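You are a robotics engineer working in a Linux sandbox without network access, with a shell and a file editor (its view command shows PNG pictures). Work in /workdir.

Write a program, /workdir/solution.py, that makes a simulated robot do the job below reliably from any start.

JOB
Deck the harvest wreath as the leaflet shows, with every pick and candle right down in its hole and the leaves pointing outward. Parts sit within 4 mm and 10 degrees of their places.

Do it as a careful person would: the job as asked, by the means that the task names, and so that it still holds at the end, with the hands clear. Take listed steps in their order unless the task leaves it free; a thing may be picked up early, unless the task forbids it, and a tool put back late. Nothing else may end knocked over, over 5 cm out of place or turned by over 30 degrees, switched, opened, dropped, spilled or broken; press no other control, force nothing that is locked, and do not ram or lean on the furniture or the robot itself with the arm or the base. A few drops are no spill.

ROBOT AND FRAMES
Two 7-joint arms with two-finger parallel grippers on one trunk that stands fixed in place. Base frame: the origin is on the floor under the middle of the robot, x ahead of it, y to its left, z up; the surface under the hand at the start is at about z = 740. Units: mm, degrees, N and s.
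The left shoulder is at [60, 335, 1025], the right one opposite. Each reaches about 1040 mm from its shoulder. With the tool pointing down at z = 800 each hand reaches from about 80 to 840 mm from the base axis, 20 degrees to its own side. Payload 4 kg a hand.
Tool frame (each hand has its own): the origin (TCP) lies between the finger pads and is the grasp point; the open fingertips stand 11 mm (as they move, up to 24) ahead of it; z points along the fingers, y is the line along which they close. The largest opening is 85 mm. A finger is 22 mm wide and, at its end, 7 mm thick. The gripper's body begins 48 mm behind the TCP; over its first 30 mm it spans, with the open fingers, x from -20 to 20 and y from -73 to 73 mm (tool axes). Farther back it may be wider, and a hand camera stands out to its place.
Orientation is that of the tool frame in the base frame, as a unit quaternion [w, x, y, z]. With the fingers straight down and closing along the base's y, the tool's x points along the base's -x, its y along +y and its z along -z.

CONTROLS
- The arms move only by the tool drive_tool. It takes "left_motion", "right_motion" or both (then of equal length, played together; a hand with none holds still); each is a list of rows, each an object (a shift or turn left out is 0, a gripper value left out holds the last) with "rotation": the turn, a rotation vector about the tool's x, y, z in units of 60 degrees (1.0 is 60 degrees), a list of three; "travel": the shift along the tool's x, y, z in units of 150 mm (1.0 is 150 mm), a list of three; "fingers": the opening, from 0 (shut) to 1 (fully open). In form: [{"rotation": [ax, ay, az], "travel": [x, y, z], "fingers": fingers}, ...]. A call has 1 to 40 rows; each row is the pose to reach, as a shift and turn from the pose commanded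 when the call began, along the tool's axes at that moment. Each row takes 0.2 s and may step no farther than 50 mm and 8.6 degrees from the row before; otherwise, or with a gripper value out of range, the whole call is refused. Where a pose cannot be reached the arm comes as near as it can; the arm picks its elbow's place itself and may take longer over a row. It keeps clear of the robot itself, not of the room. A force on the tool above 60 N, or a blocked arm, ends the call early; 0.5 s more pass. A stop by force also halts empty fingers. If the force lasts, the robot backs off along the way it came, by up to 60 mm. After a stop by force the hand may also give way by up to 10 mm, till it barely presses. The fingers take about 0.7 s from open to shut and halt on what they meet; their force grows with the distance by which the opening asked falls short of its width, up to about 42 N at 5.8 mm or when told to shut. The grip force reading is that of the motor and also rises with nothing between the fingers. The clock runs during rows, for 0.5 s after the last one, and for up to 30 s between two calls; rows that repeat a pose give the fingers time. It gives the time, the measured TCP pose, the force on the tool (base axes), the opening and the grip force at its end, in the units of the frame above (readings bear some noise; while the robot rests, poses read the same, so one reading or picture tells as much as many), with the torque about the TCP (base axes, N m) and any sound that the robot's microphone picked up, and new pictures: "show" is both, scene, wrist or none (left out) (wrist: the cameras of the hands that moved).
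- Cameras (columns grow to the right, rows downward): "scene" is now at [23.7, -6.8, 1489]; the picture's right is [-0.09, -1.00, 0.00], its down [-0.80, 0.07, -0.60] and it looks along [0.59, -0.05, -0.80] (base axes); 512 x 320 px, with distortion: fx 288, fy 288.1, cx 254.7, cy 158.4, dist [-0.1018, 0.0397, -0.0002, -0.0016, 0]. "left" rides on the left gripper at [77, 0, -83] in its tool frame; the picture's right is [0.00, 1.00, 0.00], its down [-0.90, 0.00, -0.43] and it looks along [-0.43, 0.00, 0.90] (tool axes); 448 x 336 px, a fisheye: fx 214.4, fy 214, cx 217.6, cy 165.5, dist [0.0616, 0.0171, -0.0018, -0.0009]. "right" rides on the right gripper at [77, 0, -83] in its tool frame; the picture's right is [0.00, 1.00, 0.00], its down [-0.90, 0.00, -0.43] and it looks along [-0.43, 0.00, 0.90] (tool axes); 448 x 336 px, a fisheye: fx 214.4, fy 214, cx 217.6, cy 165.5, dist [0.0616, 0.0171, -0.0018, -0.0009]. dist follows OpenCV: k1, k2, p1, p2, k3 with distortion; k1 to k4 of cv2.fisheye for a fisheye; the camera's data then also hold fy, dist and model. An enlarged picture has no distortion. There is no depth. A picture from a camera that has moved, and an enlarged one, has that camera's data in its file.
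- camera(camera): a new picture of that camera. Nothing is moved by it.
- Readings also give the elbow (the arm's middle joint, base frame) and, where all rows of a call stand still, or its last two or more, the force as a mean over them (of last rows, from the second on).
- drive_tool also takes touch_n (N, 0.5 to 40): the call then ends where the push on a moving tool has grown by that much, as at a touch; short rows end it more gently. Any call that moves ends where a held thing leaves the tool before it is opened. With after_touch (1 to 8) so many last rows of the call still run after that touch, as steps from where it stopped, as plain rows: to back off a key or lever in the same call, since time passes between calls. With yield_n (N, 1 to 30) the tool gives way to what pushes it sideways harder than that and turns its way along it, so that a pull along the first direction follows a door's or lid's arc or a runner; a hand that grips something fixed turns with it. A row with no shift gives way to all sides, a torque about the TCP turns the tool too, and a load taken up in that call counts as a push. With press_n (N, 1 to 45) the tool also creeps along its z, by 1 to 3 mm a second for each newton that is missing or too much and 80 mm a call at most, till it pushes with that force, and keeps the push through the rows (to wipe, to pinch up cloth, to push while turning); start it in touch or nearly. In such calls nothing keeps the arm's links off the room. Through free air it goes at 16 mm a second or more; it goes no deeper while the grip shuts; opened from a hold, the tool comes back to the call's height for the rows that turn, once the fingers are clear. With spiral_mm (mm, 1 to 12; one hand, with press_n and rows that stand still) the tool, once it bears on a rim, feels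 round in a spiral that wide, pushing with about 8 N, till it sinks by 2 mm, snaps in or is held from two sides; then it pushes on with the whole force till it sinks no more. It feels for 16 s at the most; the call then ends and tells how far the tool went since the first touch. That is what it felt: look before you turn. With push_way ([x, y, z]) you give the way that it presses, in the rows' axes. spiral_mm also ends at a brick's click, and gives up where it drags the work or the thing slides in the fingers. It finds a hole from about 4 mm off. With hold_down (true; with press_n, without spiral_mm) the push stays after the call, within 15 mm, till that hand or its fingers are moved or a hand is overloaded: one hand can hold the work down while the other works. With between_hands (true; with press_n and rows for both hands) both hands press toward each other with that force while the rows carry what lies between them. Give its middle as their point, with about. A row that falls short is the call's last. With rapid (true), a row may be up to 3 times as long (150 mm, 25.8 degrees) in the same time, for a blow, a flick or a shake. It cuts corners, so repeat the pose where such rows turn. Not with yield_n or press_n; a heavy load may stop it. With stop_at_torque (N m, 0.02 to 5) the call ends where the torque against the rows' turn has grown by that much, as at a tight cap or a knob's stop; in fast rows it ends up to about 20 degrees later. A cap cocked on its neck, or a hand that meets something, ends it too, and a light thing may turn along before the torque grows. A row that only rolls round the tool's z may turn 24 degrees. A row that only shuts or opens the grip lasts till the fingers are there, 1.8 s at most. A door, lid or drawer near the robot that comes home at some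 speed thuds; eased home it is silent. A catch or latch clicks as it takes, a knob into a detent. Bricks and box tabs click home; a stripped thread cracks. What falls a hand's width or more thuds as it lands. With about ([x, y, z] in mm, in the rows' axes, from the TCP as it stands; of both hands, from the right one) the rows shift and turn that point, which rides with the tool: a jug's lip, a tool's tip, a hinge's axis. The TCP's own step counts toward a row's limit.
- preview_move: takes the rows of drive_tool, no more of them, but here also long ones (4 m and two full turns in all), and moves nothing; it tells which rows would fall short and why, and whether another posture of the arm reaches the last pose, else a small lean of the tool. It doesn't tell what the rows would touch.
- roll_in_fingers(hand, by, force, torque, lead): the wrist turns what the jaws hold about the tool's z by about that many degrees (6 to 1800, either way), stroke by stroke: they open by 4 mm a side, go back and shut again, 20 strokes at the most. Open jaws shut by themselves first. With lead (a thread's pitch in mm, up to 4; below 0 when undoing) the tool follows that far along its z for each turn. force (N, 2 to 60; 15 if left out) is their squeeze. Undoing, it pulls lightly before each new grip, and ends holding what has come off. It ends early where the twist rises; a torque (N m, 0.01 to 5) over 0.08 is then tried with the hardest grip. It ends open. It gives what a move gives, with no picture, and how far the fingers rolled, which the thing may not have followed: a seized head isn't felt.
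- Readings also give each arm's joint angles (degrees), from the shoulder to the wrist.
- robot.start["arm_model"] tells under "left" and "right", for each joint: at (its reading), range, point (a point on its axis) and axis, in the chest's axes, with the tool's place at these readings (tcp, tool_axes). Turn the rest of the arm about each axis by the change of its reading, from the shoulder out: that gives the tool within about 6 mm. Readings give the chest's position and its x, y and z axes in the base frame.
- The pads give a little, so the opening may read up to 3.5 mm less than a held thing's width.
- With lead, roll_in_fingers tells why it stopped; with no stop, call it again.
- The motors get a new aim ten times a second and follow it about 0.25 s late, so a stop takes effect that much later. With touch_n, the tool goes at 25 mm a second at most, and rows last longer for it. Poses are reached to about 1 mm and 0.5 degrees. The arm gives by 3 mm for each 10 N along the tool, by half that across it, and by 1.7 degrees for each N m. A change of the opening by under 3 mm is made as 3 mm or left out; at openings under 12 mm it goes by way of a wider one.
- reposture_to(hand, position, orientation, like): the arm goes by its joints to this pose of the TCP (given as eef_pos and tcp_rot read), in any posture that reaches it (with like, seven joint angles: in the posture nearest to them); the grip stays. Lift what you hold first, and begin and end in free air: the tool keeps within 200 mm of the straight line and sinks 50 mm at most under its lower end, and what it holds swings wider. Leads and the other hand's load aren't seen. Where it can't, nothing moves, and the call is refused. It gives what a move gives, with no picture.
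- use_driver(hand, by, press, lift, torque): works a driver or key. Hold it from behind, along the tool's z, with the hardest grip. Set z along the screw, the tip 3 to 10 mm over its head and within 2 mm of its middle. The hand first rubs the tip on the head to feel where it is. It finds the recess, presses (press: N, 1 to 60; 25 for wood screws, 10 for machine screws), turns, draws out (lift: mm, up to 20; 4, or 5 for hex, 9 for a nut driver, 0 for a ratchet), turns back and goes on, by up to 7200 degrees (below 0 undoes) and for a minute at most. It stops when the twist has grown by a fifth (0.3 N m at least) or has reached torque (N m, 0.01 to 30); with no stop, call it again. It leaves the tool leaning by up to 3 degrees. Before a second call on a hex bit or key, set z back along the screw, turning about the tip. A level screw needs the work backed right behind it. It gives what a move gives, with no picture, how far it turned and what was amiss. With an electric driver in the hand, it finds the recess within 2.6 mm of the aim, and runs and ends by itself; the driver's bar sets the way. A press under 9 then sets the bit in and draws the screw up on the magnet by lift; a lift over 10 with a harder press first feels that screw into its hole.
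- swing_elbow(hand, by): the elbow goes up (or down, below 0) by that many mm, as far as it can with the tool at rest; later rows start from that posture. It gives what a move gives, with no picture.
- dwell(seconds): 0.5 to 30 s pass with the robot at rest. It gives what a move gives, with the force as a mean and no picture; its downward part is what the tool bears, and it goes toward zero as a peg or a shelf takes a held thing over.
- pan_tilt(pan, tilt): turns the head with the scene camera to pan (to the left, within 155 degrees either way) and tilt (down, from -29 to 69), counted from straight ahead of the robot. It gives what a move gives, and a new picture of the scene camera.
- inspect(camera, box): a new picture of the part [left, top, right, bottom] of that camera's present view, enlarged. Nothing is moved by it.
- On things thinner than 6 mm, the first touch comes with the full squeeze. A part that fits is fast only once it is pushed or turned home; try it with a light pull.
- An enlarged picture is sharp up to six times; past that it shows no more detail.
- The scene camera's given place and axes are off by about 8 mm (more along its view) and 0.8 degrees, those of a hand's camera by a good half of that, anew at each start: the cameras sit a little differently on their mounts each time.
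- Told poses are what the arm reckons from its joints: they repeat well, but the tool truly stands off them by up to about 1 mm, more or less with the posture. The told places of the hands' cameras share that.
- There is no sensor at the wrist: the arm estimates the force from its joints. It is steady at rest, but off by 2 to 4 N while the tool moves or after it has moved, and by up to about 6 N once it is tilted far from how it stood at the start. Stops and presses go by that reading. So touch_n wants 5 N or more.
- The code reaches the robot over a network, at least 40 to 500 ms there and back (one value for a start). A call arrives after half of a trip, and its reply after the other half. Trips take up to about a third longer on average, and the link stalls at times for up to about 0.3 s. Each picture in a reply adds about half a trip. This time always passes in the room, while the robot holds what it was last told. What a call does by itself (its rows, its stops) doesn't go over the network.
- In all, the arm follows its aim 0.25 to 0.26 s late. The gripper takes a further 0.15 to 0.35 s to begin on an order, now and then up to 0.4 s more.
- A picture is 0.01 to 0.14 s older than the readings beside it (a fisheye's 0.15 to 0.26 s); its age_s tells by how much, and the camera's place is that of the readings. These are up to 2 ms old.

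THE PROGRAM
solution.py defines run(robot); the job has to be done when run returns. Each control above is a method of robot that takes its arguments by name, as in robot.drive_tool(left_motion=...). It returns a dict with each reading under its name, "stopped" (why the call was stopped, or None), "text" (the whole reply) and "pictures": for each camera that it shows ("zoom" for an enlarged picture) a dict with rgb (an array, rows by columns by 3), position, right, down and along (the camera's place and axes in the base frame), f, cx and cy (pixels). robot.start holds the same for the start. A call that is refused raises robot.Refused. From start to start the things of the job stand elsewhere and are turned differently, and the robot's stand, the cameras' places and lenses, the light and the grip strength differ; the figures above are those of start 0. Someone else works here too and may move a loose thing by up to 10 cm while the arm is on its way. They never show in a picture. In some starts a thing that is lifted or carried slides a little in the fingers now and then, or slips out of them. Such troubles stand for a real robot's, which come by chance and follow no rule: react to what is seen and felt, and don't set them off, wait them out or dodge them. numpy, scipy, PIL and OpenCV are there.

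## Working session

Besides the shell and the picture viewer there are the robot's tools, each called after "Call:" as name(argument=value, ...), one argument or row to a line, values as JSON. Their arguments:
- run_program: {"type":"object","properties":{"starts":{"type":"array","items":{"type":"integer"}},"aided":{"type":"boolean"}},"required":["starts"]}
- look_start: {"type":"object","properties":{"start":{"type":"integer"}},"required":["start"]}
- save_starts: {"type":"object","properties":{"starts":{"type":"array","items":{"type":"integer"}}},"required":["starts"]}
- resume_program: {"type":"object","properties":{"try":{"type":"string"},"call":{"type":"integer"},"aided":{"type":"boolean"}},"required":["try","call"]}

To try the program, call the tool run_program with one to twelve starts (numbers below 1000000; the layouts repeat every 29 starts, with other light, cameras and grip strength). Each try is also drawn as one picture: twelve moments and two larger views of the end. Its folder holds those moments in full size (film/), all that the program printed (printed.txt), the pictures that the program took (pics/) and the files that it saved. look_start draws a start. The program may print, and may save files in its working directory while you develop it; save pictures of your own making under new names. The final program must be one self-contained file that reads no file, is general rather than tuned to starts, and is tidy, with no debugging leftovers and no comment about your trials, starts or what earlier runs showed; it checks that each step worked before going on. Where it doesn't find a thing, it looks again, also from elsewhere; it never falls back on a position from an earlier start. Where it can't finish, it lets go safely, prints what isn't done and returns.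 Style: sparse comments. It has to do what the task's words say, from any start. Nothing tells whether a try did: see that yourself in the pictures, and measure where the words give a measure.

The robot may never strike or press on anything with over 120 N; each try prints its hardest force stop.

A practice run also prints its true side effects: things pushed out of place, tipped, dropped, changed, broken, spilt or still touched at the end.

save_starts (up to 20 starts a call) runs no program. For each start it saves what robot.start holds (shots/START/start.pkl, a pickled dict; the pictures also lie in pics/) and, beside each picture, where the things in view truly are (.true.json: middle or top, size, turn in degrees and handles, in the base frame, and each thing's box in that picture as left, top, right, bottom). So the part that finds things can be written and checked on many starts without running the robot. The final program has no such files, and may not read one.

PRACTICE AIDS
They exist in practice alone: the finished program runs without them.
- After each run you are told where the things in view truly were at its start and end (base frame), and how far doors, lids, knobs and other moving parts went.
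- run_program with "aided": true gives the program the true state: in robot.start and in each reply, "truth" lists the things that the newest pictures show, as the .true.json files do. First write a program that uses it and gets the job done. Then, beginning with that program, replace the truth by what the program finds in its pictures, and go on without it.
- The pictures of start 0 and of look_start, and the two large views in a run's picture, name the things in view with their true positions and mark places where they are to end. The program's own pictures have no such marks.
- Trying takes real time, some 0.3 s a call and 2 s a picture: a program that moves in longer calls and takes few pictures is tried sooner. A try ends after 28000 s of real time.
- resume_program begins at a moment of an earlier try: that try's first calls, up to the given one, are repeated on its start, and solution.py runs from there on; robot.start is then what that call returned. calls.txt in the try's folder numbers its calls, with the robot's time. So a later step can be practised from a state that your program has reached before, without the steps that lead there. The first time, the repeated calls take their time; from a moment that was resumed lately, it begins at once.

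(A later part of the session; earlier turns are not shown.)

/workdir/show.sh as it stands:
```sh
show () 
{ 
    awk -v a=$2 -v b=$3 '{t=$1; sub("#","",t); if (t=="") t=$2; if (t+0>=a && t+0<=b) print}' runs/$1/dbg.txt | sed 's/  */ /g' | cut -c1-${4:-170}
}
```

Call:
run_program(
  starts=[69,70,71,72,73,74,75,76,77,78],
  aided=true,
)

```text
start 69: the program ran to its end; ended at 1167 s after 635 calls; force stops 0; side effects: none; picture: runs/017_start69/film.png
truly, at the start (base frame, mm): vine wreath ring middle [612.0, -60.0, 762.0], turned -91.0 degrees; beeswax candle middle [655.0, 214.0, 792.0], turned -91.0 degrees; red leaf pick middle [507.0, 238.0, 763.0], turned -178.0 degrees; orange pumpkin pick middle [524.0, 176.0, 767.0], turned 179.0 degrees; pine cone pick middle [649.0, 129.0, 783.0], turned -91.0 degrees; beeswax candle middle [720.0, 214.0, 792.0], turned -91.0 degrees; yellow leaf pick middle [581.0, 233.0, 779.0], turned -1.0 degrees; white pumpkin pick middle [579.0, 130.0, 777.0], turned -91.0 degrees; pine cone pick middle [763.0, 137.0, 766.0], turned 108.0 degrees; beeswax candle middle [649.0, -336.0, 792.0], turned -91.0 degrees; red leaf pick middle [457.0, -396.0, 745.0], turned 42.0 degrees; orange pumpkin pick middle [417.0, -285.0, 766.0], turned 96.0 degrees; pine cone pick middle [645.0, -251.0, 783.0], turned -91.0 degrees; beeswax candle middle [714.0, -336.0, 792.0], turned -91.0 degrees; yellow leaf pick middle [574.0, -353.0, 779.0], turned 179.0 degrees; white pumpkin pick middle [554.0, -294.0, 775.0], turned -11.0 degrees
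truly, at the end (base frame, mm): vine wreath ring middle [612.0, -60.0, 762.0], turned -91.0 degrees; beeswax candle middle [542.0, 12.0, 797.0], turned -32.0 degrees; red leaf pick middle [502.0, -14.0, 785.0], turned 67.0 degrees; orange pumpkin pick middle [714.0, -61.0, 783.0], turned 76.0 degrees; pine cone pick middle [574.0, 34.0, 789.0], turned 35.0 degrees; beeswax candle middle [685.0, 11.0, 797.0], turned -101.0 degrees; yellow leaf pick middle [661.0, 50.0, 784.0], turned -27.0 degrees; white pumpkin pick middle [613.0, 42.0, 783.0], turned -86.0 degrees; pine cone pick middle [707.0, -22.0, 789.0], turned 32.0 degrees; beeswax candle middle [539.0, -132.0, 797.0], turned 80.0 degrees; red leaf pick middle [724.0, -107.0, 784.0], turned -112.0 degrees; orange pumpkin pick middle [510.0, -60.0, 783.0], turned 159.0 degrees; pine cone pick middle [650.0, -155.0, 789.0], turned -113.0 degrees; beeswax candle middle [684.0, -133.0, 797.0], turned -36.0 degrees; yellow leaf pick middle [565.0, -171.0, 784.0], turned 157.0 degrees; white pumpkin pick middle [612.0, -163.0, 783.0], turned 99.0 degrees
Trying again, as the left arm has no clear way.
The wreath is decked.

start 70: the program ran to its end; ended at 1174 s after 559 calls; force stops 0; side effects: none; picture: runs/017_start70/film.png
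truly, at the start (base frame, mm): vine wreath ring middle [605.0, 35.0, 762.0], turned -90.0 degrees; beeswax candle middle [645.0, 310.0, 792.0], turned -90.0 degrees; red leaf pick middle [411.0, 336.0, 745.0], turned 117.0 degrees; orange pumpkin pick middle [460.0, 242.0, 766.0], turned -16.0 degrees; pine cone pick middle [640.0, 225.0, 783.0], turned -90.0 degrees; beeswax candle middle [710.0, 310.0, 792.0], turned -90.0 degrees; yellow leaf pick middle [575.0, 315.0, 763.0], turned 86.0 degrees; white pumpkin pick middle [570.0, 225.0, 777.0], turned -90.0 degrees; pine cone pick middle [710.0, 225.0, 783.0], turned -90.0 degrees; beeswax candle middle [645.0, -240.0, 792.0], turned -90.0 degrees; red leaf pick middle [512.0, -315.0, 747.0], turned -86.0 degrees; orange pumpkin pick middle [430.0, -129.0, 766.0], turned -20.0 degrees; pine cone pick middle [640.0, -155.0, 783.0], turned -90.0 degrees; beeswax candle middle [710.0, -240.0, 792.0], turned -90.0 degrees; yellow leaf pick middle [570.0, -258.0, 779.0], turned -180.0 degrees; white pumpkin pick middle [570.0, -155.0, 777.0], turned -90.0 degrees
truly, at the end (base frame, mm): vine wreath ring middle [604.0, 36.0, 762.0], turned -90.0 degrees; beeswax candle middle [676.0, 108.0, 797.0], turned -95.0 degrees; red leaf pick middle [716.0, -9.0, 785.0], turned -112.0 degrees; orange pumpkin pick middle [707.0, 37.0, 783.0], turned -31.0 degrees; pine cone pick middle [565.0, 130.0, 789.0], turned 20.0 degrees; beeswax candle middle [531.0, 107.0, 797.0], turned -42.0 degrees; yellow leaf pick middle [650.0, 148.0, 784.0], turned -21.0 degrees; white pumpkin pick middle [603.0, 138.0, 783.0], turned -18.0 degrees; pine cone pick middle [699.0, 75.0, 789.0], turned -112.0 degrees; beeswax candle middle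 [677.0, -36.0, 797.0], turned 65.0 degrees; red leaf pick middle [493.0, 81.0, 784.0], turned 67.0 degrees; orange pumpkin pick middle [502.0, 35.0, 783.0], turned 85.0 degrees; pine cone pick middle [511.0, -4.0, 789.0], turned -60.0 degrees; beeswax candle middle [533.0, -37.0, 797.0], turned 64.0 degrees; yellow leaf pick middle [559.0, -75.0, 785.0], turned 156.0 degrees; white pumpkin pick middle [606.0, -67.0, 783.0], turned -3.0 degrees
Trying again, as no way to take the candle.
The wreath is decked.

start 71: the program ran to its end; ended at 935 s after 512 calls; force stops 0; side effects: none; picture: runs/017_start71/film.png
truly, at the start (base frame, mm): vine wreath ring middle [617.0, -128.0, 762.0], turned -90.0 degrees; beeswax candle middle [656.0, 147.0, 792.0], turned -90.0 degrees; red leaf pick middle [436.0, 121.0, 745.0], turned 162.0 degrees; orange pumpkin pick middle [455.0, 38.0, 766.0], turned 3.0 degrees; pine cone pick middle [651.0, 62.0, 783.0], turned -90.0 degrees; beeswax candle middle [721.0, 147.0, 792.0], turned -90.0 degrees; yellow leaf pick middle [593.0, 139.0, 760.0], turned -14.0 degrees; white pumpkin pick middle [581.0, 62.0, 777.0], turned -90.0 degrees; pine cone pick middle [721.0, 62.0, 783.0], turned -90.0 degrees; beeswax candle middle [658.0, -403.0, 792.0], turned -90.0 degrees; red leaf pick middle [513.0, -421.0, 779.0], turned -180.0 degrees; orange pumpkin pick middle [453.0, -377.0, 766.0], turned -69.0 degrees; pine cone pick middle [652.0, -318.0, 783.0], turned -90.0 degrees; beeswax candle middle [723.0, -403.0, 792.0], turned -90.0 degrees; yellow leaf pick middle [572.0, -474.0, 749.0], turned -35.0 degrees; white pumpkin pick middle [573.0, -338.0, 777.0], turned 90.0 degrees
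truly, at the end (base frame, mm): vine wreath ring middle [617.0, -128.0, 762.0], turned -90.0 degrees; beeswax candle middle [545.0, -56.0, 797.0], turned -60.0 degrees; red leaf pick middle [505.0, -83.0, 785.0], turned 68.0 degrees; orange pumpkin pick middle [515.0, -129.0, 783.0], turned -84.0 degrees; pine cone pick middle [711.0, -89.0, 789.0], turned -158.0 degrees; beeswax candle middle [688.0, -56.0, 797.0], turned -77.0 degrees; yellow leaf pick middle [572.0, -238.0, 785.0], turned 157.0 degrees; white pumpkin pick middle [616.0, -26.0, 783.0], turned -112.0 degrees; pine cone pick middle [577.0, -35.0, 789.0], turned -174.0 degrees; beeswax candle middle [690.0, -201.0, 797.0], turned -70.0 degrees; red leaf pick middle [728.0, -175.0, 784.0], turned -113.0 degrees; orange pumpkin pick middle [719.0, -128.0, 783.0], turned -88.0 degrees; pine cone pick middle [523.0, -168.0, 789.0], turned -11.0 degrees; beeswax candle middle [545.0, -201.0, 797.0], turned -90.0 degrees; yellow leaf pick middle [663.0, -17.0, 785.0], turned -23.0 degrees; white pumpkin pick middle [618.0, -231.0, 783.0], turned 66.0 degrees
The wreath is decked.

start 72: the program ran to its end; ended at 933 s after 528 calls; force stops 0; side effects: none; picture: runs/017_start72/film.png
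truly, at the start (base frame, mm): vine wreath ring middle [620.0, -19.0, 762.0], turned -90.0 degrees; beeswax candle middle [661.0, 256.0, 792.0], turned -90.0 degrees; red leaf pick middle [426.0, 253.0, 745.0], turned -80.0 degrees; orange pumpkin pick middle [435.0, 152.0, 766.0], turned 168.0 degrees; pine cone pick middle [656.0, 171.0, 783.0], turned -90.0 degrees; beeswax candle middle [726.0, 256.0, 792.0], turned -90.0 degrees; yellow leaf pick middle [586.0, 274.0, 779.0], turned 0.0 degrees; white pumpkin pick middle [582.0, 126.0, 765.0], turned -171.0 degrees; pine cone pick middle [726.0, 171.0, 783.0], turned -90.0 degrees; beeswax candle middle [659.0, -294.0, 792.0], turned -90.0 degrees; red leaf pick middle [432.0, -331.0, 745.0], turned 162.0 degrees; orange pumpkin pick middle [432.0, -235.0, 766.0], turned 90.0 degrees; pine cone pick middle [654.0, -209.0, 783.0], turned -90.0 degrees; beeswax candle middle [724.0, -294.0, 792.0], turned -90.0 degrees; yellow leaf pick middle [572.0, -404.0, 745.0], turned -161.0 degrees; white pumpkin pick middle [572.0, -252.0, 775.0], turned 178.0 degrees
truly, at the end (base frame, mm): vine wreath ring middle [620.0, -19.0, 762.0], turned -90.0 degrees; beeswax candle middle [549.0, 54.0, 797.0], turned -108.0 degrees; red leaf pick middle [731.0, -66.0, 785.0], turned -114.0 degrees; orange pumpkin pick middle [518.0, -19.0, 783.0], turned -105.0 degrees; pine cone pick middle [715.0, 20.0, 789.0], turned -100.0 degrees; beeswax candle middle [692.0, 53.0, 797.0], turned -91.0 degrees; yellow leaf pick middle [667.0, 92.0, 784.0], turned -24.0 degrees; white pumpkin pick middle [620.0, 83.0, 783.0], turned -167.0 degrees; pine cone pick middle [581.0, 75.0, 789.0], turned 35.0 degrees; beeswax candle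 middle [692.0, -92.0, 797.0], turned 129.0 degrees; red leaf pick middle [509.0, 28.0, 784.0], turned 67.0 degrees; orange pumpkin pick middle [722.0, -19.0, 783.0], turned 150.0 degrees; pine cone pick middle [526.0, -58.0, 789.0], turned -37.0 degrees; beeswax candle middle [548.0, -90.0, 797.0], turned -24.0 degrees; yellow leaf pick middle [573.0, -130.0, 784.0], turned 156.0 degrees; white pumpkin pick middle [620.0, -121.0, 783.0], turned -85.0 degrees
The wreath is decked.

start 73: the program ran to its end; ended at 1045 s after 558 calls; force stops 0; side effects: none; picture: runs/017_start73/film.png
truly, at the start (base frame, mm): vine wreath ring middle [605.0, -15.0, 762.0], turned -90.0 degrees; beeswax candle middle [645.0, 260.0, 792.0], turned -90.0 degrees; red leaf pick middle [457.0, 257.0, 758.0], turned -102.0 degrees; orange pumpkin pick middle [410.0, 157.0, 766.0], turned -160.0 degrees; pine cone pick middle [640.0, 175.0, 783.0], turned -90.0 degrees; beeswax candle middle [710.0, 260.0, 792.0], turned -90.0 degrees; yellow leaf pick middle [570.0, 278.0, 779.0], turned 0.0 degrees; white pumpkin pick middle [570.0, 175.0, 777.0], turned -90.0 degrees; pine cone pick middle [710.0, 175.0, 783.0], turned -90.0 degrees; beeswax candle middle [645.0, -290.0, 792.0], turned -90.0 degrees; red leaf pick middle [448.0, -347.0, 748.0], turned -107.0 degrees; orange pumpkin pick middle [404.0, -185.0, 766.0], turned 7.0 degrees; pine cone pick middle [640.0, -205.0, 783.0], turned -90.0 degrees; beeswax candle middle [710.0, -290.0, 792.0], turned -90.0 degrees; yellow leaf pick middle [594.0, -350.0, 754.0], turned -97.0 degrees; white pumpkin pick middle [570.0, -205.0, 777.0], turned -90.0 degrees
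truly, at the end (base frame, mm): vine wreath ring middle [605.0, -15.0, 762.0], turned -90.0 degrees; beeswax candle middle [677.0, 57.0, 797.0], turned 74.0 degrees; red leaf pick middle [493.0, 30.0, 784.0], turned 71.0 degrees; orange pumpkin pick middle [503.0, -16.0, 783.0], turned -47.0 degrees; pine cone pick middle [566.0, 78.0, 789.0], turned 37.0 degrees; beeswax candle middle [532.0, 56.0, 797.0], turned -108.0 degrees; yellow leaf pick middle [651.0, 96.0, 784.0], turned -23.0 degrees; white pumpkin pick middle [604.0, 87.0, 783.0], turned -75.0 degrees; pine cone pick middle [699.0, 24.0, 789.0], turned -78.0 degrees; beeswax candle middle [533.0, -88.0, 797.0], turned -24.0 degrees; red leaf pick middle [717.0, -60.0, 785.0], turned -111.0 degrees; orange pumpkin pick middle [707.0, -15.0, 783.0], turned 69.0 degrees; pine cone pick middle [644.0, -109.0, 789.0], turned -105.0 degrees; beeswax candle middle [677.0, -87.0, 797.0], turned -93.0 degrees; yellow leaf pick middle [559.0, -126.0, 785.0], turned 158.0 degrees; white pumpkin pick middle [606.0, -117.0, 783.0], turned -139.0 degrees
The wreath is decked.

start 74: the program ran to its end; ended at 1108 s after 579 calls; force stops 0; side effects: none; picture: runs/017_start74/film.png
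truly, at the start (base frame, mm): vine wreath ring middle [605.0, -15.0, 762.0], turned -90.0 degrees; beeswax candle middle [645.0, 260.0, 792.0], turned -90.0 degrees; red leaf pick middle [457.0, 273.0, 758.0], turned -85.0 degrees; orange pumpkin pick middle [442.0, 205.0, 766.0], turned 157.0 degrees; pine cone pick middle [640.0, 175.0, 783.0], turned -90.0 degrees; beeswax candle middle [710.0, 260.0, 792.0], turned -90.0 degrees; yellow leaf pick middle [567.0, 314.0, 750.0], turned 21.0 degrees; white pumpkin pick middle [570.0, 201.0, 775.0], turned 47.0 degrees; pine cone pick middle [710.0, 175.0, 783.0], turned -90.0 degrees; beeswax candle middle [645.0, -290.0, 792.0], turned -90.0 degrees; red leaf pick middle [431.0, -290.0, 745.0], turned -32.0 degrees; orange pumpkin pick middle [404.0, -216.0, 766.0], turned -132.0 degrees; pine cone pick middle [640.0, -205.0, 783.0], turned -90.0 degrees; beeswax candle middle [710.0, -290.0, 792.0], turned -90.0 degrees; yellow leaf pick middle [488.0, -372.0, 748.0], turned 58.0 degrees; white pumpkin pick middle [548.0, -271.0, 777.0], turned -136.0 degrees
truly, at the end (base frame, mm): vine wreath ring middle [605.0, -15.0, 762.0], turned -90.0 degrees; beeswax candle middle [678.0, 57.0, 797.0], turned 20.0 degrees; red leaf pick middle [493.0, 31.0, 784.0], turned 69.0 degrees; orange pumpkin pick middle [503.0, -15.0, 783.0], turned 132.0 degrees; pine cone pick middle [566.0, 79.0, 789.0], turned 35.0 degrees; beeswax candle middle [533.0, 57.0, 797.0], turned -121.0 degrees; yellow leaf pick middle [559.0, -127.0, 784.0], turned 159.0 degrees; white pumpkin pick middle [605.0, 87.0, 783.0], turned 135.0 degrees; pine cone pick middle [699.0, 24.0, 789.0], turned -104.0 degrees; beeswax candle middle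 [533.0, -87.0, 797.0], turned -143.0 degrees; red leaf pick middle [717.0, -61.0, 784.0], turned -112.0 degrees; orange pumpkin pick middle [707.0, -14.0, 783.0], turned -166.0 degrees; pine cone pick middle [511.0, -54.0, 789.0], turned -49.0 degrees; beeswax candle middle [677.0, -87.0, 797.0], turned -105.0 degrees; yellow leaf pick middle [652.0, 96.0, 785.0], turned -25.0 degrees; white pumpkin pick middle [606.0, -117.0, 783.0], turned -126.0 degrees
Trying again, as the red leaf has moved.
The wreath is decked.

start 75: the program ran to its end; ended at 1054 s after 541 calls; force stops 0; side effects: none; picture: runs/017_start75/film.png
truly, at the start (base frame, mm): vine wreath ring middle [607.0, -21.0, 762.0], turned -90.0 degrees; beeswax candle middle [646.0, 254.0, 792.0], turned -90.0 degrees; red leaf pick middle [495.0, 250.0, 763.0], turned -98.0 degrees; orange pumpkin pick middle [450.0, 182.0, 766.0], turned -99.0 degrees; pine cone pick middle [641.0, 169.0, 783.0], turned -90.0 degrees; beeswax candle middle [711.0, 254.0, 792.0], turned -90.0 degrees; yellow leaf pick middle [591.0, 234.0, 754.0], turned -70.0 degrees; white pumpkin pick middle [571.0, 168.0, 777.0], turned -90.0 degrees; pine cone pick middle [711.0, 169.0, 783.0], turned -90.0 degrees; beeswax candle middle [648.0, -296.0, 792.0], turned -90.0 degrees; red leaf pick middle [500.0, -337.0, 754.0], turned -121.0 degrees; orange pumpkin pick middle [477.0, -246.0, 775.0], turned -168.0 degrees; pine cone pick middle [643.0, -211.0, 783.0], turned -90.0 degrees; beeswax candle middle [713.0, -296.0, 792.0], turned -90.0 degrees; yellow leaf pick middle [573.0, -314.0, 779.0], turned -180.0 degrees; white pumpkin pick middle [573.0, -212.0, 777.0], turned -90.0 degrees
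truly, at the end (base frame, mm): vine wreath ring middle [607.0, -21.0, 762.0], turned -90.0 degrees; beeswax candle middle [679.0, 51.0, 797.0], turned 80.0 degrees; red leaf pick middle [495.0, 24.0, 784.0], turned 69.0 degrees; orange pumpkin pick middle [505.0, -22.0, 783.0], turned -89.0 degrees; pine cone pick middle [568.0, 72.0, 789.0], turned 22.0 degrees; beeswax candle middle [535.0, 50.0, 797.0], turned -19.0 degrees; yellow leaf pick middle [562.0, -134.0, 784.0], turned 160.0 degrees; white pumpkin pick middle [606.0, 81.0, 783.0], turned -77.0 degrees; pine cone pick middle [701.0, 18.0, 789.0], turned -65.0 degrees; beeswax candle middle [680.0, -93.0, 797.0], turned -88.0 degrees; red leaf pick middle [719.0, -67.0, 784.0], turned -112.0 degrees; orange pumpkin pick middle [709.0, -20.0, 783.0], turned -49.0 degrees; pine cone pick middle [513.0, -61.0, 789.0], turned -33.0 degrees; beeswax candle middle [535.0, -94.0, 797.0], turned 6.0 degrees; yellow leaf pick middle [652.0, 90.0, 785.0], turned -22.0 degrees; white pumpkin pick middle [608.0, -124.0, 783.0], turned -83.0 degrees
The wreath is decked.

start 76: the program ran to its end; ended at 1106 s after 521 calls; force stops 0; side effects: none; picture: runs/017_start76/film.png
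truly, at the start (base frame, mm): vine wreath ring middle [663.0, 70.0, 762.0], turned -91.0 degrees; beeswax candle middle [708.0, 344.0, 792.0], turned -91.0 degrees; red leaf pick middle [514.0, 351.0, 749.0], turned -43.0 degrees; orange pumpkin pick middle [567.0, 303.0, 764.0], turned 6.0 degrees; pine cone pick middle [701.0, 259.0, 783.0], turned -91.0 degrees; beeswax candle middle [773.0, 343.0, 792.0], turned -91.0 degrees; yellow leaf pick middle [633.0, 363.0, 779.0], turned -1.0 degrees; white pumpkin pick middle [631.0, 260.0, 777.0], turned -91.0 degrees; pine cone pick middle [771.0, 258.0, 783.0], turned -91.0 degrees; beeswax candle middle [698.0, -206.0, 792.0], turned -91.0 degrees; red leaf pick middle [471.0, -290.0, 745.0], turned 102.0 degrees; orange pumpkin pick middle [484.0, -120.0, 766.0], turned -1.0 degrees; pine cone pick middle [695.0, -121.0, 783.0], turned -91.0 degrees; beeswax candle middle [763.0, -207.0, 792.0], turned -91.0 degrees; yellow leaf pick middle [623.0, -222.0, 779.0], turned 179.0 degrees; white pumpkin pick middle [602.0, -92.0, 775.0], turned 2.0 degrees
truly, at the end (base frame, mm): vine wreath ring middle [663.0, 70.0, 762.0], turned -91.0 degrees; beeswax candle middle [590.0, -2.0, 797.0], turned -144.0 degrees; red leaf pick middle [774.0, 21.0, 784.0], turned -116.0 degrees; orange pumpkin pick middle [765.0, 68.0, 783.0], turned -128.0 degrees; pine cone pick middle [626.0, 164.0, 789.0], turned 22.0 degrees; beeswax candle middle [593.0, 143.0, 797.0], turned -98.0 degrees; yellow leaf pick middle [616.0, -42.0, 784.0], turned 159.0 degrees; white pumpkin pick middle [664.0, 172.0, 783.0], turned -143.0 degrees; pine cone pick middle [758.0, 107.0, 789.0], turned -124.0 degrees; beeswax candle middle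 [736.0, 141.0, 797.0], turned -36.0 degrees; red leaf pick middle [553.0, 117.0, 785.0], turned 66.0 degrees; orange pumpkin pick middle [561.0, 71.0, 783.0], turned -92.0 degrees; pine cone pick middle [701.0, -25.0, 789.0], turned -84.0 degrees; beeswax candle middle [734.0, -4.0, 797.0], turned -79.0 degrees; yellow leaf pick middle [712.0, 180.0, 784.0], turned -26.0 degrees; white pumpkin pick middle [662.0, -33.0, 783.0], turned -81.0 degrees
The wreath is decked.

start 77: the program ran to its end; ended at 1234 s after 566 calls; force stops 0; side effects: none; picture: runs/017_start77/film.png
truly, at the start (base frame, mm): vine wreath ring middle [705.0, -65.0, 762.0], turned -90.0 degrees; beeswax candle middle [745.0, 210.0, 792.0], turned -90.0 degrees; red leaf pick middle [481.0, 216.0, 745.0], turned 126.0 degrees; orange pumpkin pick middle [538.0, 119.0, 766.0], turned -109.0 degrees; pine cone pick middle [740.0, 125.0, 783.0], turned -90.0 degrees; beeswax candle middle [810.0, 210.0, 792.0], turned -90.0 degrees; yellow leaf pick middle [670.0, 228.0, 779.0], turned 0.0 degrees; white pumpkin pick middle [667.0, 146.0, 776.0], turned -119.0 degrees; pine cone pick middle [810.0, 125.0, 783.0], turned -90.0 degrees; beeswax candle middle [745.0, -340.0, 792.0], turned -90.0 degrees; red leaf pick middle [587.0, -367.0, 763.0], turned -23.0 degrees; orange pumpkin pick middle [604.0, -284.0, 775.0], turned 58.0 degrees; pine cone pick middle [740.0, -255.0, 783.0], turned -90.0 degrees; beeswax candle middle [810.0, -340.0, 792.0], turned -90.0 degrees; yellow leaf pick middle [692.0, -393.0, 754.0], turned -80.0 degrees; white pumpkin pick middle [670.0, -255.0, 777.0], turned -90.0 degrees
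truly, at the end (base frame, mm): vine wreath ring middle [705.0, -65.0, 762.0], turned -90.0 degrees; beeswax candle middle [777.0, 7.0, 797.0], turned -81.0 degrees; red leaf pick middle [594.0, -17.0, 784.0], turned 63.0 degrees; orange pumpkin pick middle [603.0, -65.0, 783.0], turned -118.0 degrees; pine cone pick middle [666.0, 30.0, 789.0], turned -59.0 degrees; beeswax candle middle [777.0, -137.0, 797.0], turned -93.0 degrees; yellow leaf pick middle [659.0, -176.0, 785.0], turned 158.0 degrees; white pumpkin pick middle [705.0, 37.0, 783.0], turned -158.0 degrees; pine cone pick middle [611.0, -104.0, 789.0], turned -116.0 degrees; beeswax candle middle [633.0, -136.0, 797.0], turned -12.0 degrees; red leaf pick middle [817.0, -110.0, 784.0], turned -109.0 degrees; orange pumpkin pick middle [807.0, -64.0, 783.0], turned 36.0 degrees; pine cone pick middle [745.0, -159.0, 789.0], turned -106.0 degrees; beeswax candle middle [633.0, 8.0, 797.0], turned -11.0 degrees; yellow leaf pick middle [751.0, 47.0, 784.0], turned -22.0 degrees; white pumpkin pick middle [706.0, -167.0, 783.0], turned 24.0 degrees
Trying again, as the pine cone has moved.
Trying again, as the pine cone has moved.
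The wreath is decked.

start 78: the program ran to its end; ended at 1189 s after 626 calls; force stops 0; side effects: none; picture: runs/017_start78/film.png
truly, at the start (base frame, mm): vine wreath ring middle [702.0, -24.0, 762.0], turned -89.0 degrees; beeswax candle middle [738.0, 251.0, 792.0], turned -89.0 degrees; red leaf pick middle [569.0, 233.0, 754.0], turned 173.0 degrees; orange pumpkin pick middle [561.0, 133.0, 762.0], turned -66.0 degrees; pine cone pick middle [735.0, 166.0, 783.0], turned -89.0 degrees; beeswax candle middle [803.0, 252.0, 792.0], turned -89.0 degrees; yellow leaf pick middle [663.0, 268.0, 779.0], turned 1.0 degrees; white pumpkin pick middle [665.0, 165.0, 777.0], turned -89.0 degrees; pine cone pick middle [805.0, 167.0, 783.0], turned -89.0 degrees; beeswax candle middle [747.0, -299.0, 792.0], turned -89.0 degrees; red leaf pick middle [585.0, -359.0, 749.0], turned -86.0 degrees; orange pumpkin pick middle [541.0, -277.0, 766.0], turned 168.0 degrees; pine cone pick middle [740.0, -214.0, 783.0], turned -89.0 degrees; beeswax candle middle [812.0, -298.0, 792.0], turned -89.0 degrees; yellow leaf pick middle [672.0, -317.0, 779.0], turned -179.0 degrees; white pumpkin pick middle [676.0, -189.0, 775.0], turned -98.0 degrees
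truly, at the end (base frame, mm): vine wreath ring middle [702.0, -24.0, 762.0], turned -89.0 degrees; beeswax candle middle [629.0, 46.0, 797.0], turned -123.0 degrees; red leaf pick middle [591.0, 20.0, 785.0], turned 67.0 degrees; orange pumpkin pick middle [600.0, -26.0, 783.0], turned -49.0 degrees; pine cone pick middle [662.0, 70.0, 789.0], turned -48.0 degrees; beeswax candle middle [773.0, 49.0, 797.0], turned -90.0 degrees; yellow leaf pick middle [747.0, 88.0, 784.0], turned -23.0 degrees; white pumpkin pick middle [700.0, 78.0, 783.0], turned 163.0 degrees; pine cone pick middle [796.0, 17.0, 789.0], turned -127.0 degrees; beeswax candle middle [631.0, -97.0, 797.0], turned 48.0 degrees; red leaf pick middle [814.0, -69.0, 785.0], turned -112.0 degrees; orange pumpkin pick middle [805.0, -22.0, 783.0], turned 98.0 degrees; pine cone pick middle [609.0, -65.0, 789.0], turned -23.0 degrees; beeswax candle middle [775.0, -95.0, 797.0], turned -49.0 degrees; yellow leaf pick middle [659.0, -136.0, 785.0], turned 162.0 degrees; white pumpkin pick middle [704.0, -126.0, 783.0], turned 177.0 degrees
Trying again, as the pine cone has moved.
The wreath is decked.
```

```bash
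cd /workdir; python3 sm.py 017 -v | cut -c1-150 | grep -v "reposture"; grep -h -A3 " firm" runs/017*/dbg.txt | grep -E "firm|insert" | sed -E 's/ +/ /g; s/ c ?[0-9]+ v[0-9]+ f[0-9]+//' | awk '/firm/{printf "%s %s %s ->", $1,$3,$4; next}{sub("#",""); print " "$4}' | tr '\n' ';'
```

```text
69(L11) t1166 pick20 rest3 meas4 miss0 reseat0 trouble1 lost0 | OK  leaves 2/4 0/5 0/3 -4/5 dz 1 ring [612.0, -60.0] | The wreath is decked.
      246 v31 f9 TROUBLE the left arm has no clear way
      849 v97 f47 own 0.19 0.06 0.71 [0.01 0.19 0.04]
      1079 v125 f64 seat candle 2 [ 4.67 -1.71 0. ] 0.74
      1106 v128 f64 seat candle 6 [ 4.88 -1. 0. ] 0.65
      1119 v131 f64 seat candle 10 [ 4.61 -1.94 0. ] 0.67
      1143 v134 f64 seat candle 14 [ 4.79 -1.81 0. ] 0.69
70(L12) t1170 pick16 rest0 meas3 miss1 reseat0 trouble1 lost0 | OK  leaves 0/4 -2/2 0/5 2/5 dz 1 ring [604.0, 36.0] | The wreath is decked.
      909 v97 f50 insert 10 13.26 [ 0.01 -0.24] [-1.3 -0.5 3.4]
      915 v98 f51 TROUBLE no way to take the candle
      972 v107 f53 own 0.56 0.07 0.54 [-0.2 0.57 -0.03]
      1077 v116 f58 seat candle 6 [ 5.23 -1.26 0. ] 0.62
      1106 v119 f58 seat candle 2 [ 5.17 -2.45 0. ] 0.58
      1122 v122 f58 seat candle 10 [ 4.81 -2.6 0. ] 0.59
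      1149 v125 f58 seat candle 14 [ 4.92 -3.31 0. ] 0.55
71(L13) t934 pick17 rest1 meas3 miss0 reseat0 trouble0 lost0 | OK  leaves 0/5 0/0 0/4 0/4 dz 1 ring [617.0, -128.0] | The wreath is decked.
72(L14) t932 pick16 rest0 meas4 miss0 reseat0 trouble0 lost0 | OK  leaves -2/4 -2/5 0/5 -2/5 dz 1 ring [620.0, -19.0] | The wreath is decked.
      550 v73 f37 rims [13 14] [10 13 14] 1.58
      854 v109 f60 seat candle 6 [5.31 0.19 0. ] 0.66
      879 v112 f60 seat candle 2 [ 5.38 -0.37 0. ] 0.69
      891 v115 f60 seat candle 10 [ 4.71 -0.77 0. ] 0.65
      912 v118 f60 seat candle 14 [ 5.39 -0.27 0. ] 0.69
73(L15) t1043 pick16 rest0 meas4 miss1 reseat0 trouble0 lost0 | OK  leaves 2/4 0/3 4/5 0/5 dz 1 ring [605.0, -15.0] | The wreath is decked.
      222 v29 f5 insert 8 15.21 [ 0.08 -0.35] [-0.3 -1.4 1. ]
      632 v79 f39 own 0.12 0.13 0.29 [0.09 0.18 0.07]
      957 v115 f62 seat candle 2 [ 5.34 -1.08 0. ] 0.70
      984 v118 f62 seat candle 6 [ 4.87 -1.41 0. ] 0.67
      1002 v121 f62 seat candle 10 [ 4.71 -2.13 0. ] 0.60
      1022 v124 f62 seat candle 14 [ 5.02 -1.88 0. ] 0.68
74(L16) t1105 pick17 rest0 meas7 miss2 reseat0 trouble1 lost0 | OK  leaves 0/5 2/5 2/5 -2/4 dz 1 ring [605.0, -15.0] | The wreath is decked.
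      582 v71 f37 TROUBLE the red leaf has moved
      862 v100 f54 insert 14 14.57 [-0.11 0.09] [-0.8 1.1 -1.9]
      954 v109 f61 insert 2 16.46 [0.25 0.35] [-2.8 -0.3 0.4]
      1016 v118 f68 own 0.55 0.10 0.29 [-0.15 -0.37 0.01]
      1067 v127 f73 seat candle 14 [ 4.63 -2.44 0. ] 0.72
75(L17) t1051 pick17 rest1 meas2 miss0 reseat0 trouble0 lost0 | OK  leaves 0/5 2/5 2/5 0/3 dz 1 ring [607.0, -21.0] | The wreath is decked.
      973 v106 f55 seat candle 6 [ 5.49 -0.78 0. ] 0.66
      990 v109 f55 seat candle 2 [ 5.22 -1.04 0. ] 0.74
      1006 v112 f55 seat candle 10 [ 4.9 -1.01 0. ] 0.61
      1026 v115 f55 seat candle 14 [ 4.99 -1.49 0. ] 0.69
76(L18) t1102 pick17 rest1 meas3 miss0 reseat0 trouble0 lost0 | OK  leaves -2/5 2/5 0/3 -2/5 dz 1 ring [663.0, 70.0] | The wreath is decked.
77(L19) t1229 pick20 rest2 meas3 miss0 reseat0 trouble2 lost0 | OK  leaves 4/5 0/3 -4/5 0/5 dz 1 ring [705.0, -65.0] | The wreath is decked.
      450 v53 f25 TROUBLE the pine cone has moved
      575 v65 f32 TROUBLE the pine cone has moved
78(L20) t1187 pick18 rest1 meas3 miss0 reseat0 trouble1 lost1 | OK  leaves 0/4 4/4 -2/2 -2/5 dz 1 ring [702.0, -24.0] | The wreath is decked.
      410 v56 f7 rims [ 0 1 2 3 4 5 6 7 8 9 10 11 14 15] [ 5 6 7 8 9 11]
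      416 v57 f7 ring at [702.48 -23.9 775.44] [ 0 1 2 3 4 5 6 7 8 9 13 14 15]
      681 v89 f31 TROUBLE the pine cone has moved
      1155 v141 f59 seat candle 10 [ 4.98 -1.64 0. ] 0.62
807 5 14.34 -> -0.76;# confirm yellow ->1029 10 15.67 -> -1.33;# confirm candle ->392 4 13.41 -> -0.79;# confirm white ->907 10 13.26 -> 13.26;# confirm candle ->906 6 16.05 -> -1.85;# confirm candle ->236 12 15.12 -> 0.52;# confirm white ->394 3 12.06 -> -0.44;# confirm cone ->248 8 14.95 -> 0.05;# confirm orange ->427 3 11.92 -> -0.68;# confirm cone ->680 9 2.47 -> 1.67;# confirm red ->725 1 14.14 -> -1.96;# confirm red ->548 15 11.98 -> -1.12;# confirm cone ->637 5 13.51 -> -0.69;# confirm yellow ->860 14 16.07 -> 14.57;952 2 17.56 -> 16.46;565 9 12.68 -> -0.72;# confirm red ->897 10 15.33 -> -0.77;# confirm candle ->947 14 15.40 -> -1.00;# confirm candle ->428 4 13.65 -> -1.25;# confirm white ->571 11 14.10 -> -1.60;# confirm cone ->721 1 13.07 -> -0.93;# confirm red ->1029 2 14.26 -> -0.14;# confirm candle ->663 15 13.82 -> -0.08;# confirm cone ->593 3 12.23 -> -1.57;# confirm cone ->
```

```bash
cd /workdir; source show.sh; show 017_start70 895 945 150 | grep -v "stop "; echo; show 017_start77 425 640 130 | grep -v -E "stop |rims|own|insert|grip"; echo; show 017_start78 660 720 130 | grep -v -E "stop |rims|own|insert|grip"; echo;  show 017_start69 200 300 130 | grep -v -E "stop |rims|own|insert"; echo;  show 017_start74 560 620 130 | grep -v -E "stop |rims|own|insert|grip"
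```

```text
 907 c 34 v97 f50 firm 10 13.26
 909 c 34 v97 f50 insert 10 13.26 [ 0.01 -0.24] [-1.3 -0.5 3.4]
# 915 c 34 v98 f51 confirm candle 0.88 [ 1.17 -0.35 0.19] 1.45
 915 c 36 v98 f51 TROUBLE no way to take the candle
 932 c 36 v101 f51 add False candle [676.94 316.49 771.45] 99.74 0.57 548.81

# 443 c 19 v52 f24 confirm cone 0.91 [ 0.57 -0.31 0.43] 0.89
 443 c 19 v52 f24 PICK cone [ 820.82 -274.87 791.1 ] 6.29 right 19.20 [12.85] direct
 450 c 19 v53 f25 confirm cone 0.50 [-0.07 -0.41 -0.01] 0.08
 450 c 19 v53 f25 TROUBLE the pine cone has moved
 470 c 20 v56 f25 add True cone [ 820.1 -277.33 790.56] 8.56 0.87 1050.07
 470 c 20 v56 f25 PICK cone [739.24 124.92 791.09] 0.00 left 10.00 [13.38] direct
# 483 c 20 v57 f26 confirm cone 0.77 [ 0.15 -0.05 0.04] 0.00
# 496 c 20 v57 f26 reposture left True [ 35. 48. 14. 61. -8. 62. -15.] [ 12. 54. -39. 60. 38. 68. -41.]
# 516 c 20 v60 f28 confirm cone 0.85 [ 0.24 -0.14 0.47] 0.93
 516 c 20 v60 f28 PICK cone [809.27 124.63 788.59] 0.00 left 20.00 [6.52] direct
 523 c 20 v61 f29 confirm cone 0.56 [-0.18 -0.1 0.06] 0.00
# 562 c 21 v64 f31 confirm cone 0.88 [-0.16 -0.05 0.63] 0.70
 562 c 21 v64 f31 PICK cone [ 820.1 -277.33 790.56] 8.56 right 23.54 [13.88] direct
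 575 c 22 v65 f32 confirm cone 0.20 [-0.01 -0.39 -0.03] 0.06
 575 c 22 v65 f32 TROUBLE the pine cone has moved
 600 c 22 v68 f32 add False cone [ 816.07 -296.22 781.37] 33.76 0.42 732.07
 619 c 23 v71 f32 add True cone [ 816.36 -302.04 775.08] 55.31 0.69 985.66
 619 c 24 v71 f32 PICK cone [ 816.36 -302.04 775.08] 55.31 right 14.57 [0.1] direct
 633 c 24 v72 f33 confirm cone 0.52 [0.2 0.32 0.09] 0.11

# 675 c 26 v88 f30 confirm cone 0.89 [0.65 0.02 0.43] 0.75
 675 c 26 v88 f30 PICK cone [803.48 168.03 789.01] 0.00 left 20.00 [8.12] direct
 681 c 26 v89 f31 confirm cone 0.50 [-0.19 0.1 0.06] 0.00
 681 c 26 v89 f31 TROUBLE the pine cone has moved
 696 c 27 v92 f31 add True cone [803.82 166.96 790.18] 0.00 0.86 1120.84
 696 c 27 v92 f31 PICK cone [803.82 166.96 790.18] 0.00 left 20.00 [10.97] direct
 704 c 27 v93 f32 confirm cone 0.59 [-0.09 -0.11 0.06] 0.00

 204 c 14 v28 f4 measure [0.95 0.95 0.97] [-0.35 -0.27 0.2 ] 0.52
# 218 c 14 v28 f7 reposture right True [ -86. 47. -117. 99. 42. 102. 61.] [-43. 0. -13. 100. 0. 80. 119.]
# 243 c 14 v31 f9 confirm orange 1.00 [ 0.17 -0.5 -0.26] 0.89
 243 c 15 v31 f9 PICK orange [ 417.77 -284.51 771.72] 0.00 right 0.00 [33.36] direct
 246 c 15 v31 f9 TROUBLE the left arm has no clear way
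 274 c 15 v34 f9 add True orange [ 417.79 -284.28 770.97] 0.00 1.00 1349.83
 274 c 16 v34 f9 PICK white [ 554.65 -293.4 780.97] 0.00 right 0.00 [14.61] direct
# 284 c 16 v35 f10 confirm white 0.99 [-0.1 -0.48 -0.04] 0.01
# 290 c 16 v35 f10 grip 36.70 [0.1 0.8 1. ] [0.33 0.09 0.2 ]
# 295 c 16 v35 f10 reposture right True [ 21. 34. 28. 89. -17. 62. -61.] [-18. 37. -36. 87. 23. 63. -95.]

# 572 c 22 v70 f36 seat orange 8 [ 0.72 -0.6 0. ] 0.96
# 572 c 22 v70 f36 seat white 12 [ 0.49 -0.26 0. ] 0.89
# 572 c 22 v70 f36 seat orange 0 [ 0.28 -0.2 0. ] 0.92
# 572 c 22 v70 f36 seat white 4 [ 0.64 -0.77 0. ] 0.96
# 572 c 22 v70 f36 seat cone 3 [ 0.98 -0.15 0. ] 0.90
# 572 c 22 v70 f36 seat cone 7 [ 0.45 -0.68 0. ] 0.92
# 572 c 22 v70 f36 seat cone 11 [0.81 0.01 0. ] 0.88
# 572 c 22 v70 f36 seat cone 15 [ 0.83 -0.72 0. ] 0.86
 572 c 25 v70 f36 PICK red [465.18 272.19 766.65] 27.16 left 17.48 [28.97] direct
 582 c 25 v71 f37 confirm red 0.14 [ 0.31 0.46 -0.16] 0.92
 582 c 25 v71 f37 TROUBLE the red leaf has moved
 601 c 26 v74 f37 add True red [465.2 278.92 763.6 ] 47.57 0.97 1239.19
 601 c 28 v74 f37 PICK yellow [563.88 324.48 752.05] 64.38 left 45.78 [4.46] direct
# 610 c 28 v75 f38 confirm yellow 1.00 [ 0.14 -0.35 0.24] 0.52
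```

```bash
cd /workdir; export OMP_NUM_THREADS=1; source show.sh; show 017_start70 932 1060 150 | grep -v -E "stop |rims|seat"; python3 sf.py 017_start77 f:24,28,31,32 v:65-68 8 230; cp v/a.png v/b.png; python3 sf.py 017_start70 f:50 v:96,98-103  8 230; python3 -c "
import cv2,numpy as np
a,b=cv2.imread('v/b.png'),cv2.imread('v/a.png'); w=max(a.shape[1],b.shape[1]); p=lambda x:np.pad(x,((0,0),(0,w-x.shape[1]),(0,0))); cv2.imwrite('v/a.png',np.r_[p(a),p(b)])"
```

```text
 932 c 36 v101 f51 add False candle [676.94 316.49 771.45] 99.74 0.57 548.81
 951 c 36 v104 f51 add True candle [645.24 310.19 785.78] 0.00 0.60 838.93
 951 c 37 v104 f51 PICK candle [645.24 310.19 785.78] 0.00 left 0.00 [27.78] direct
# 958 c 37 v105 f52 confirm candle 0.77 [ 0.41 -0.61 -0.03] 0.02
# 966 c 37 v105 f52 grip 20.70 [ 0.9 -1.1 2.9] [ 0.58 -0.58 0.19]
 972 c 37 v107 f53 own 0.56 0.07 0.54 [-0.2 0.57 -0.03]
# 992 c 37 v107 f53 reposture right True [ -16. 57. -5. 112. -72. 72. -132.] [ -37. 65. -36. 112. -54. 48. -146.]
# 1010 c 37 v108 f53 reposture right True [ -86. 46. -116. 99. 41. 102. 62.] [-43. 0. -13. 100. 0. 80. 119.]
# 1033 c 37 v108 f53 reposture right True [ -8. 57. 6. 113. -76. 80. -129.] [ -37. 65. -36. 112. -54. 48. -146.]
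 1037 c 38 v110 f53 measure [0.83 1. 1. ] [-0.54 -0.05 -6.6 ] 0.59
# 1045 c 38 v112 f57 own 1.00 0.02 0.10 [-0.03 0.11 -0.02]
# 1053 c 38 v112 f57 insert 14 0.91 [-0.31 0.32] [-1.2 0.1 6.5]
# 1060 c 38 v113 f58 confirm candle 0.82 [ 1.12 -0.72 0.08] 1.43
```

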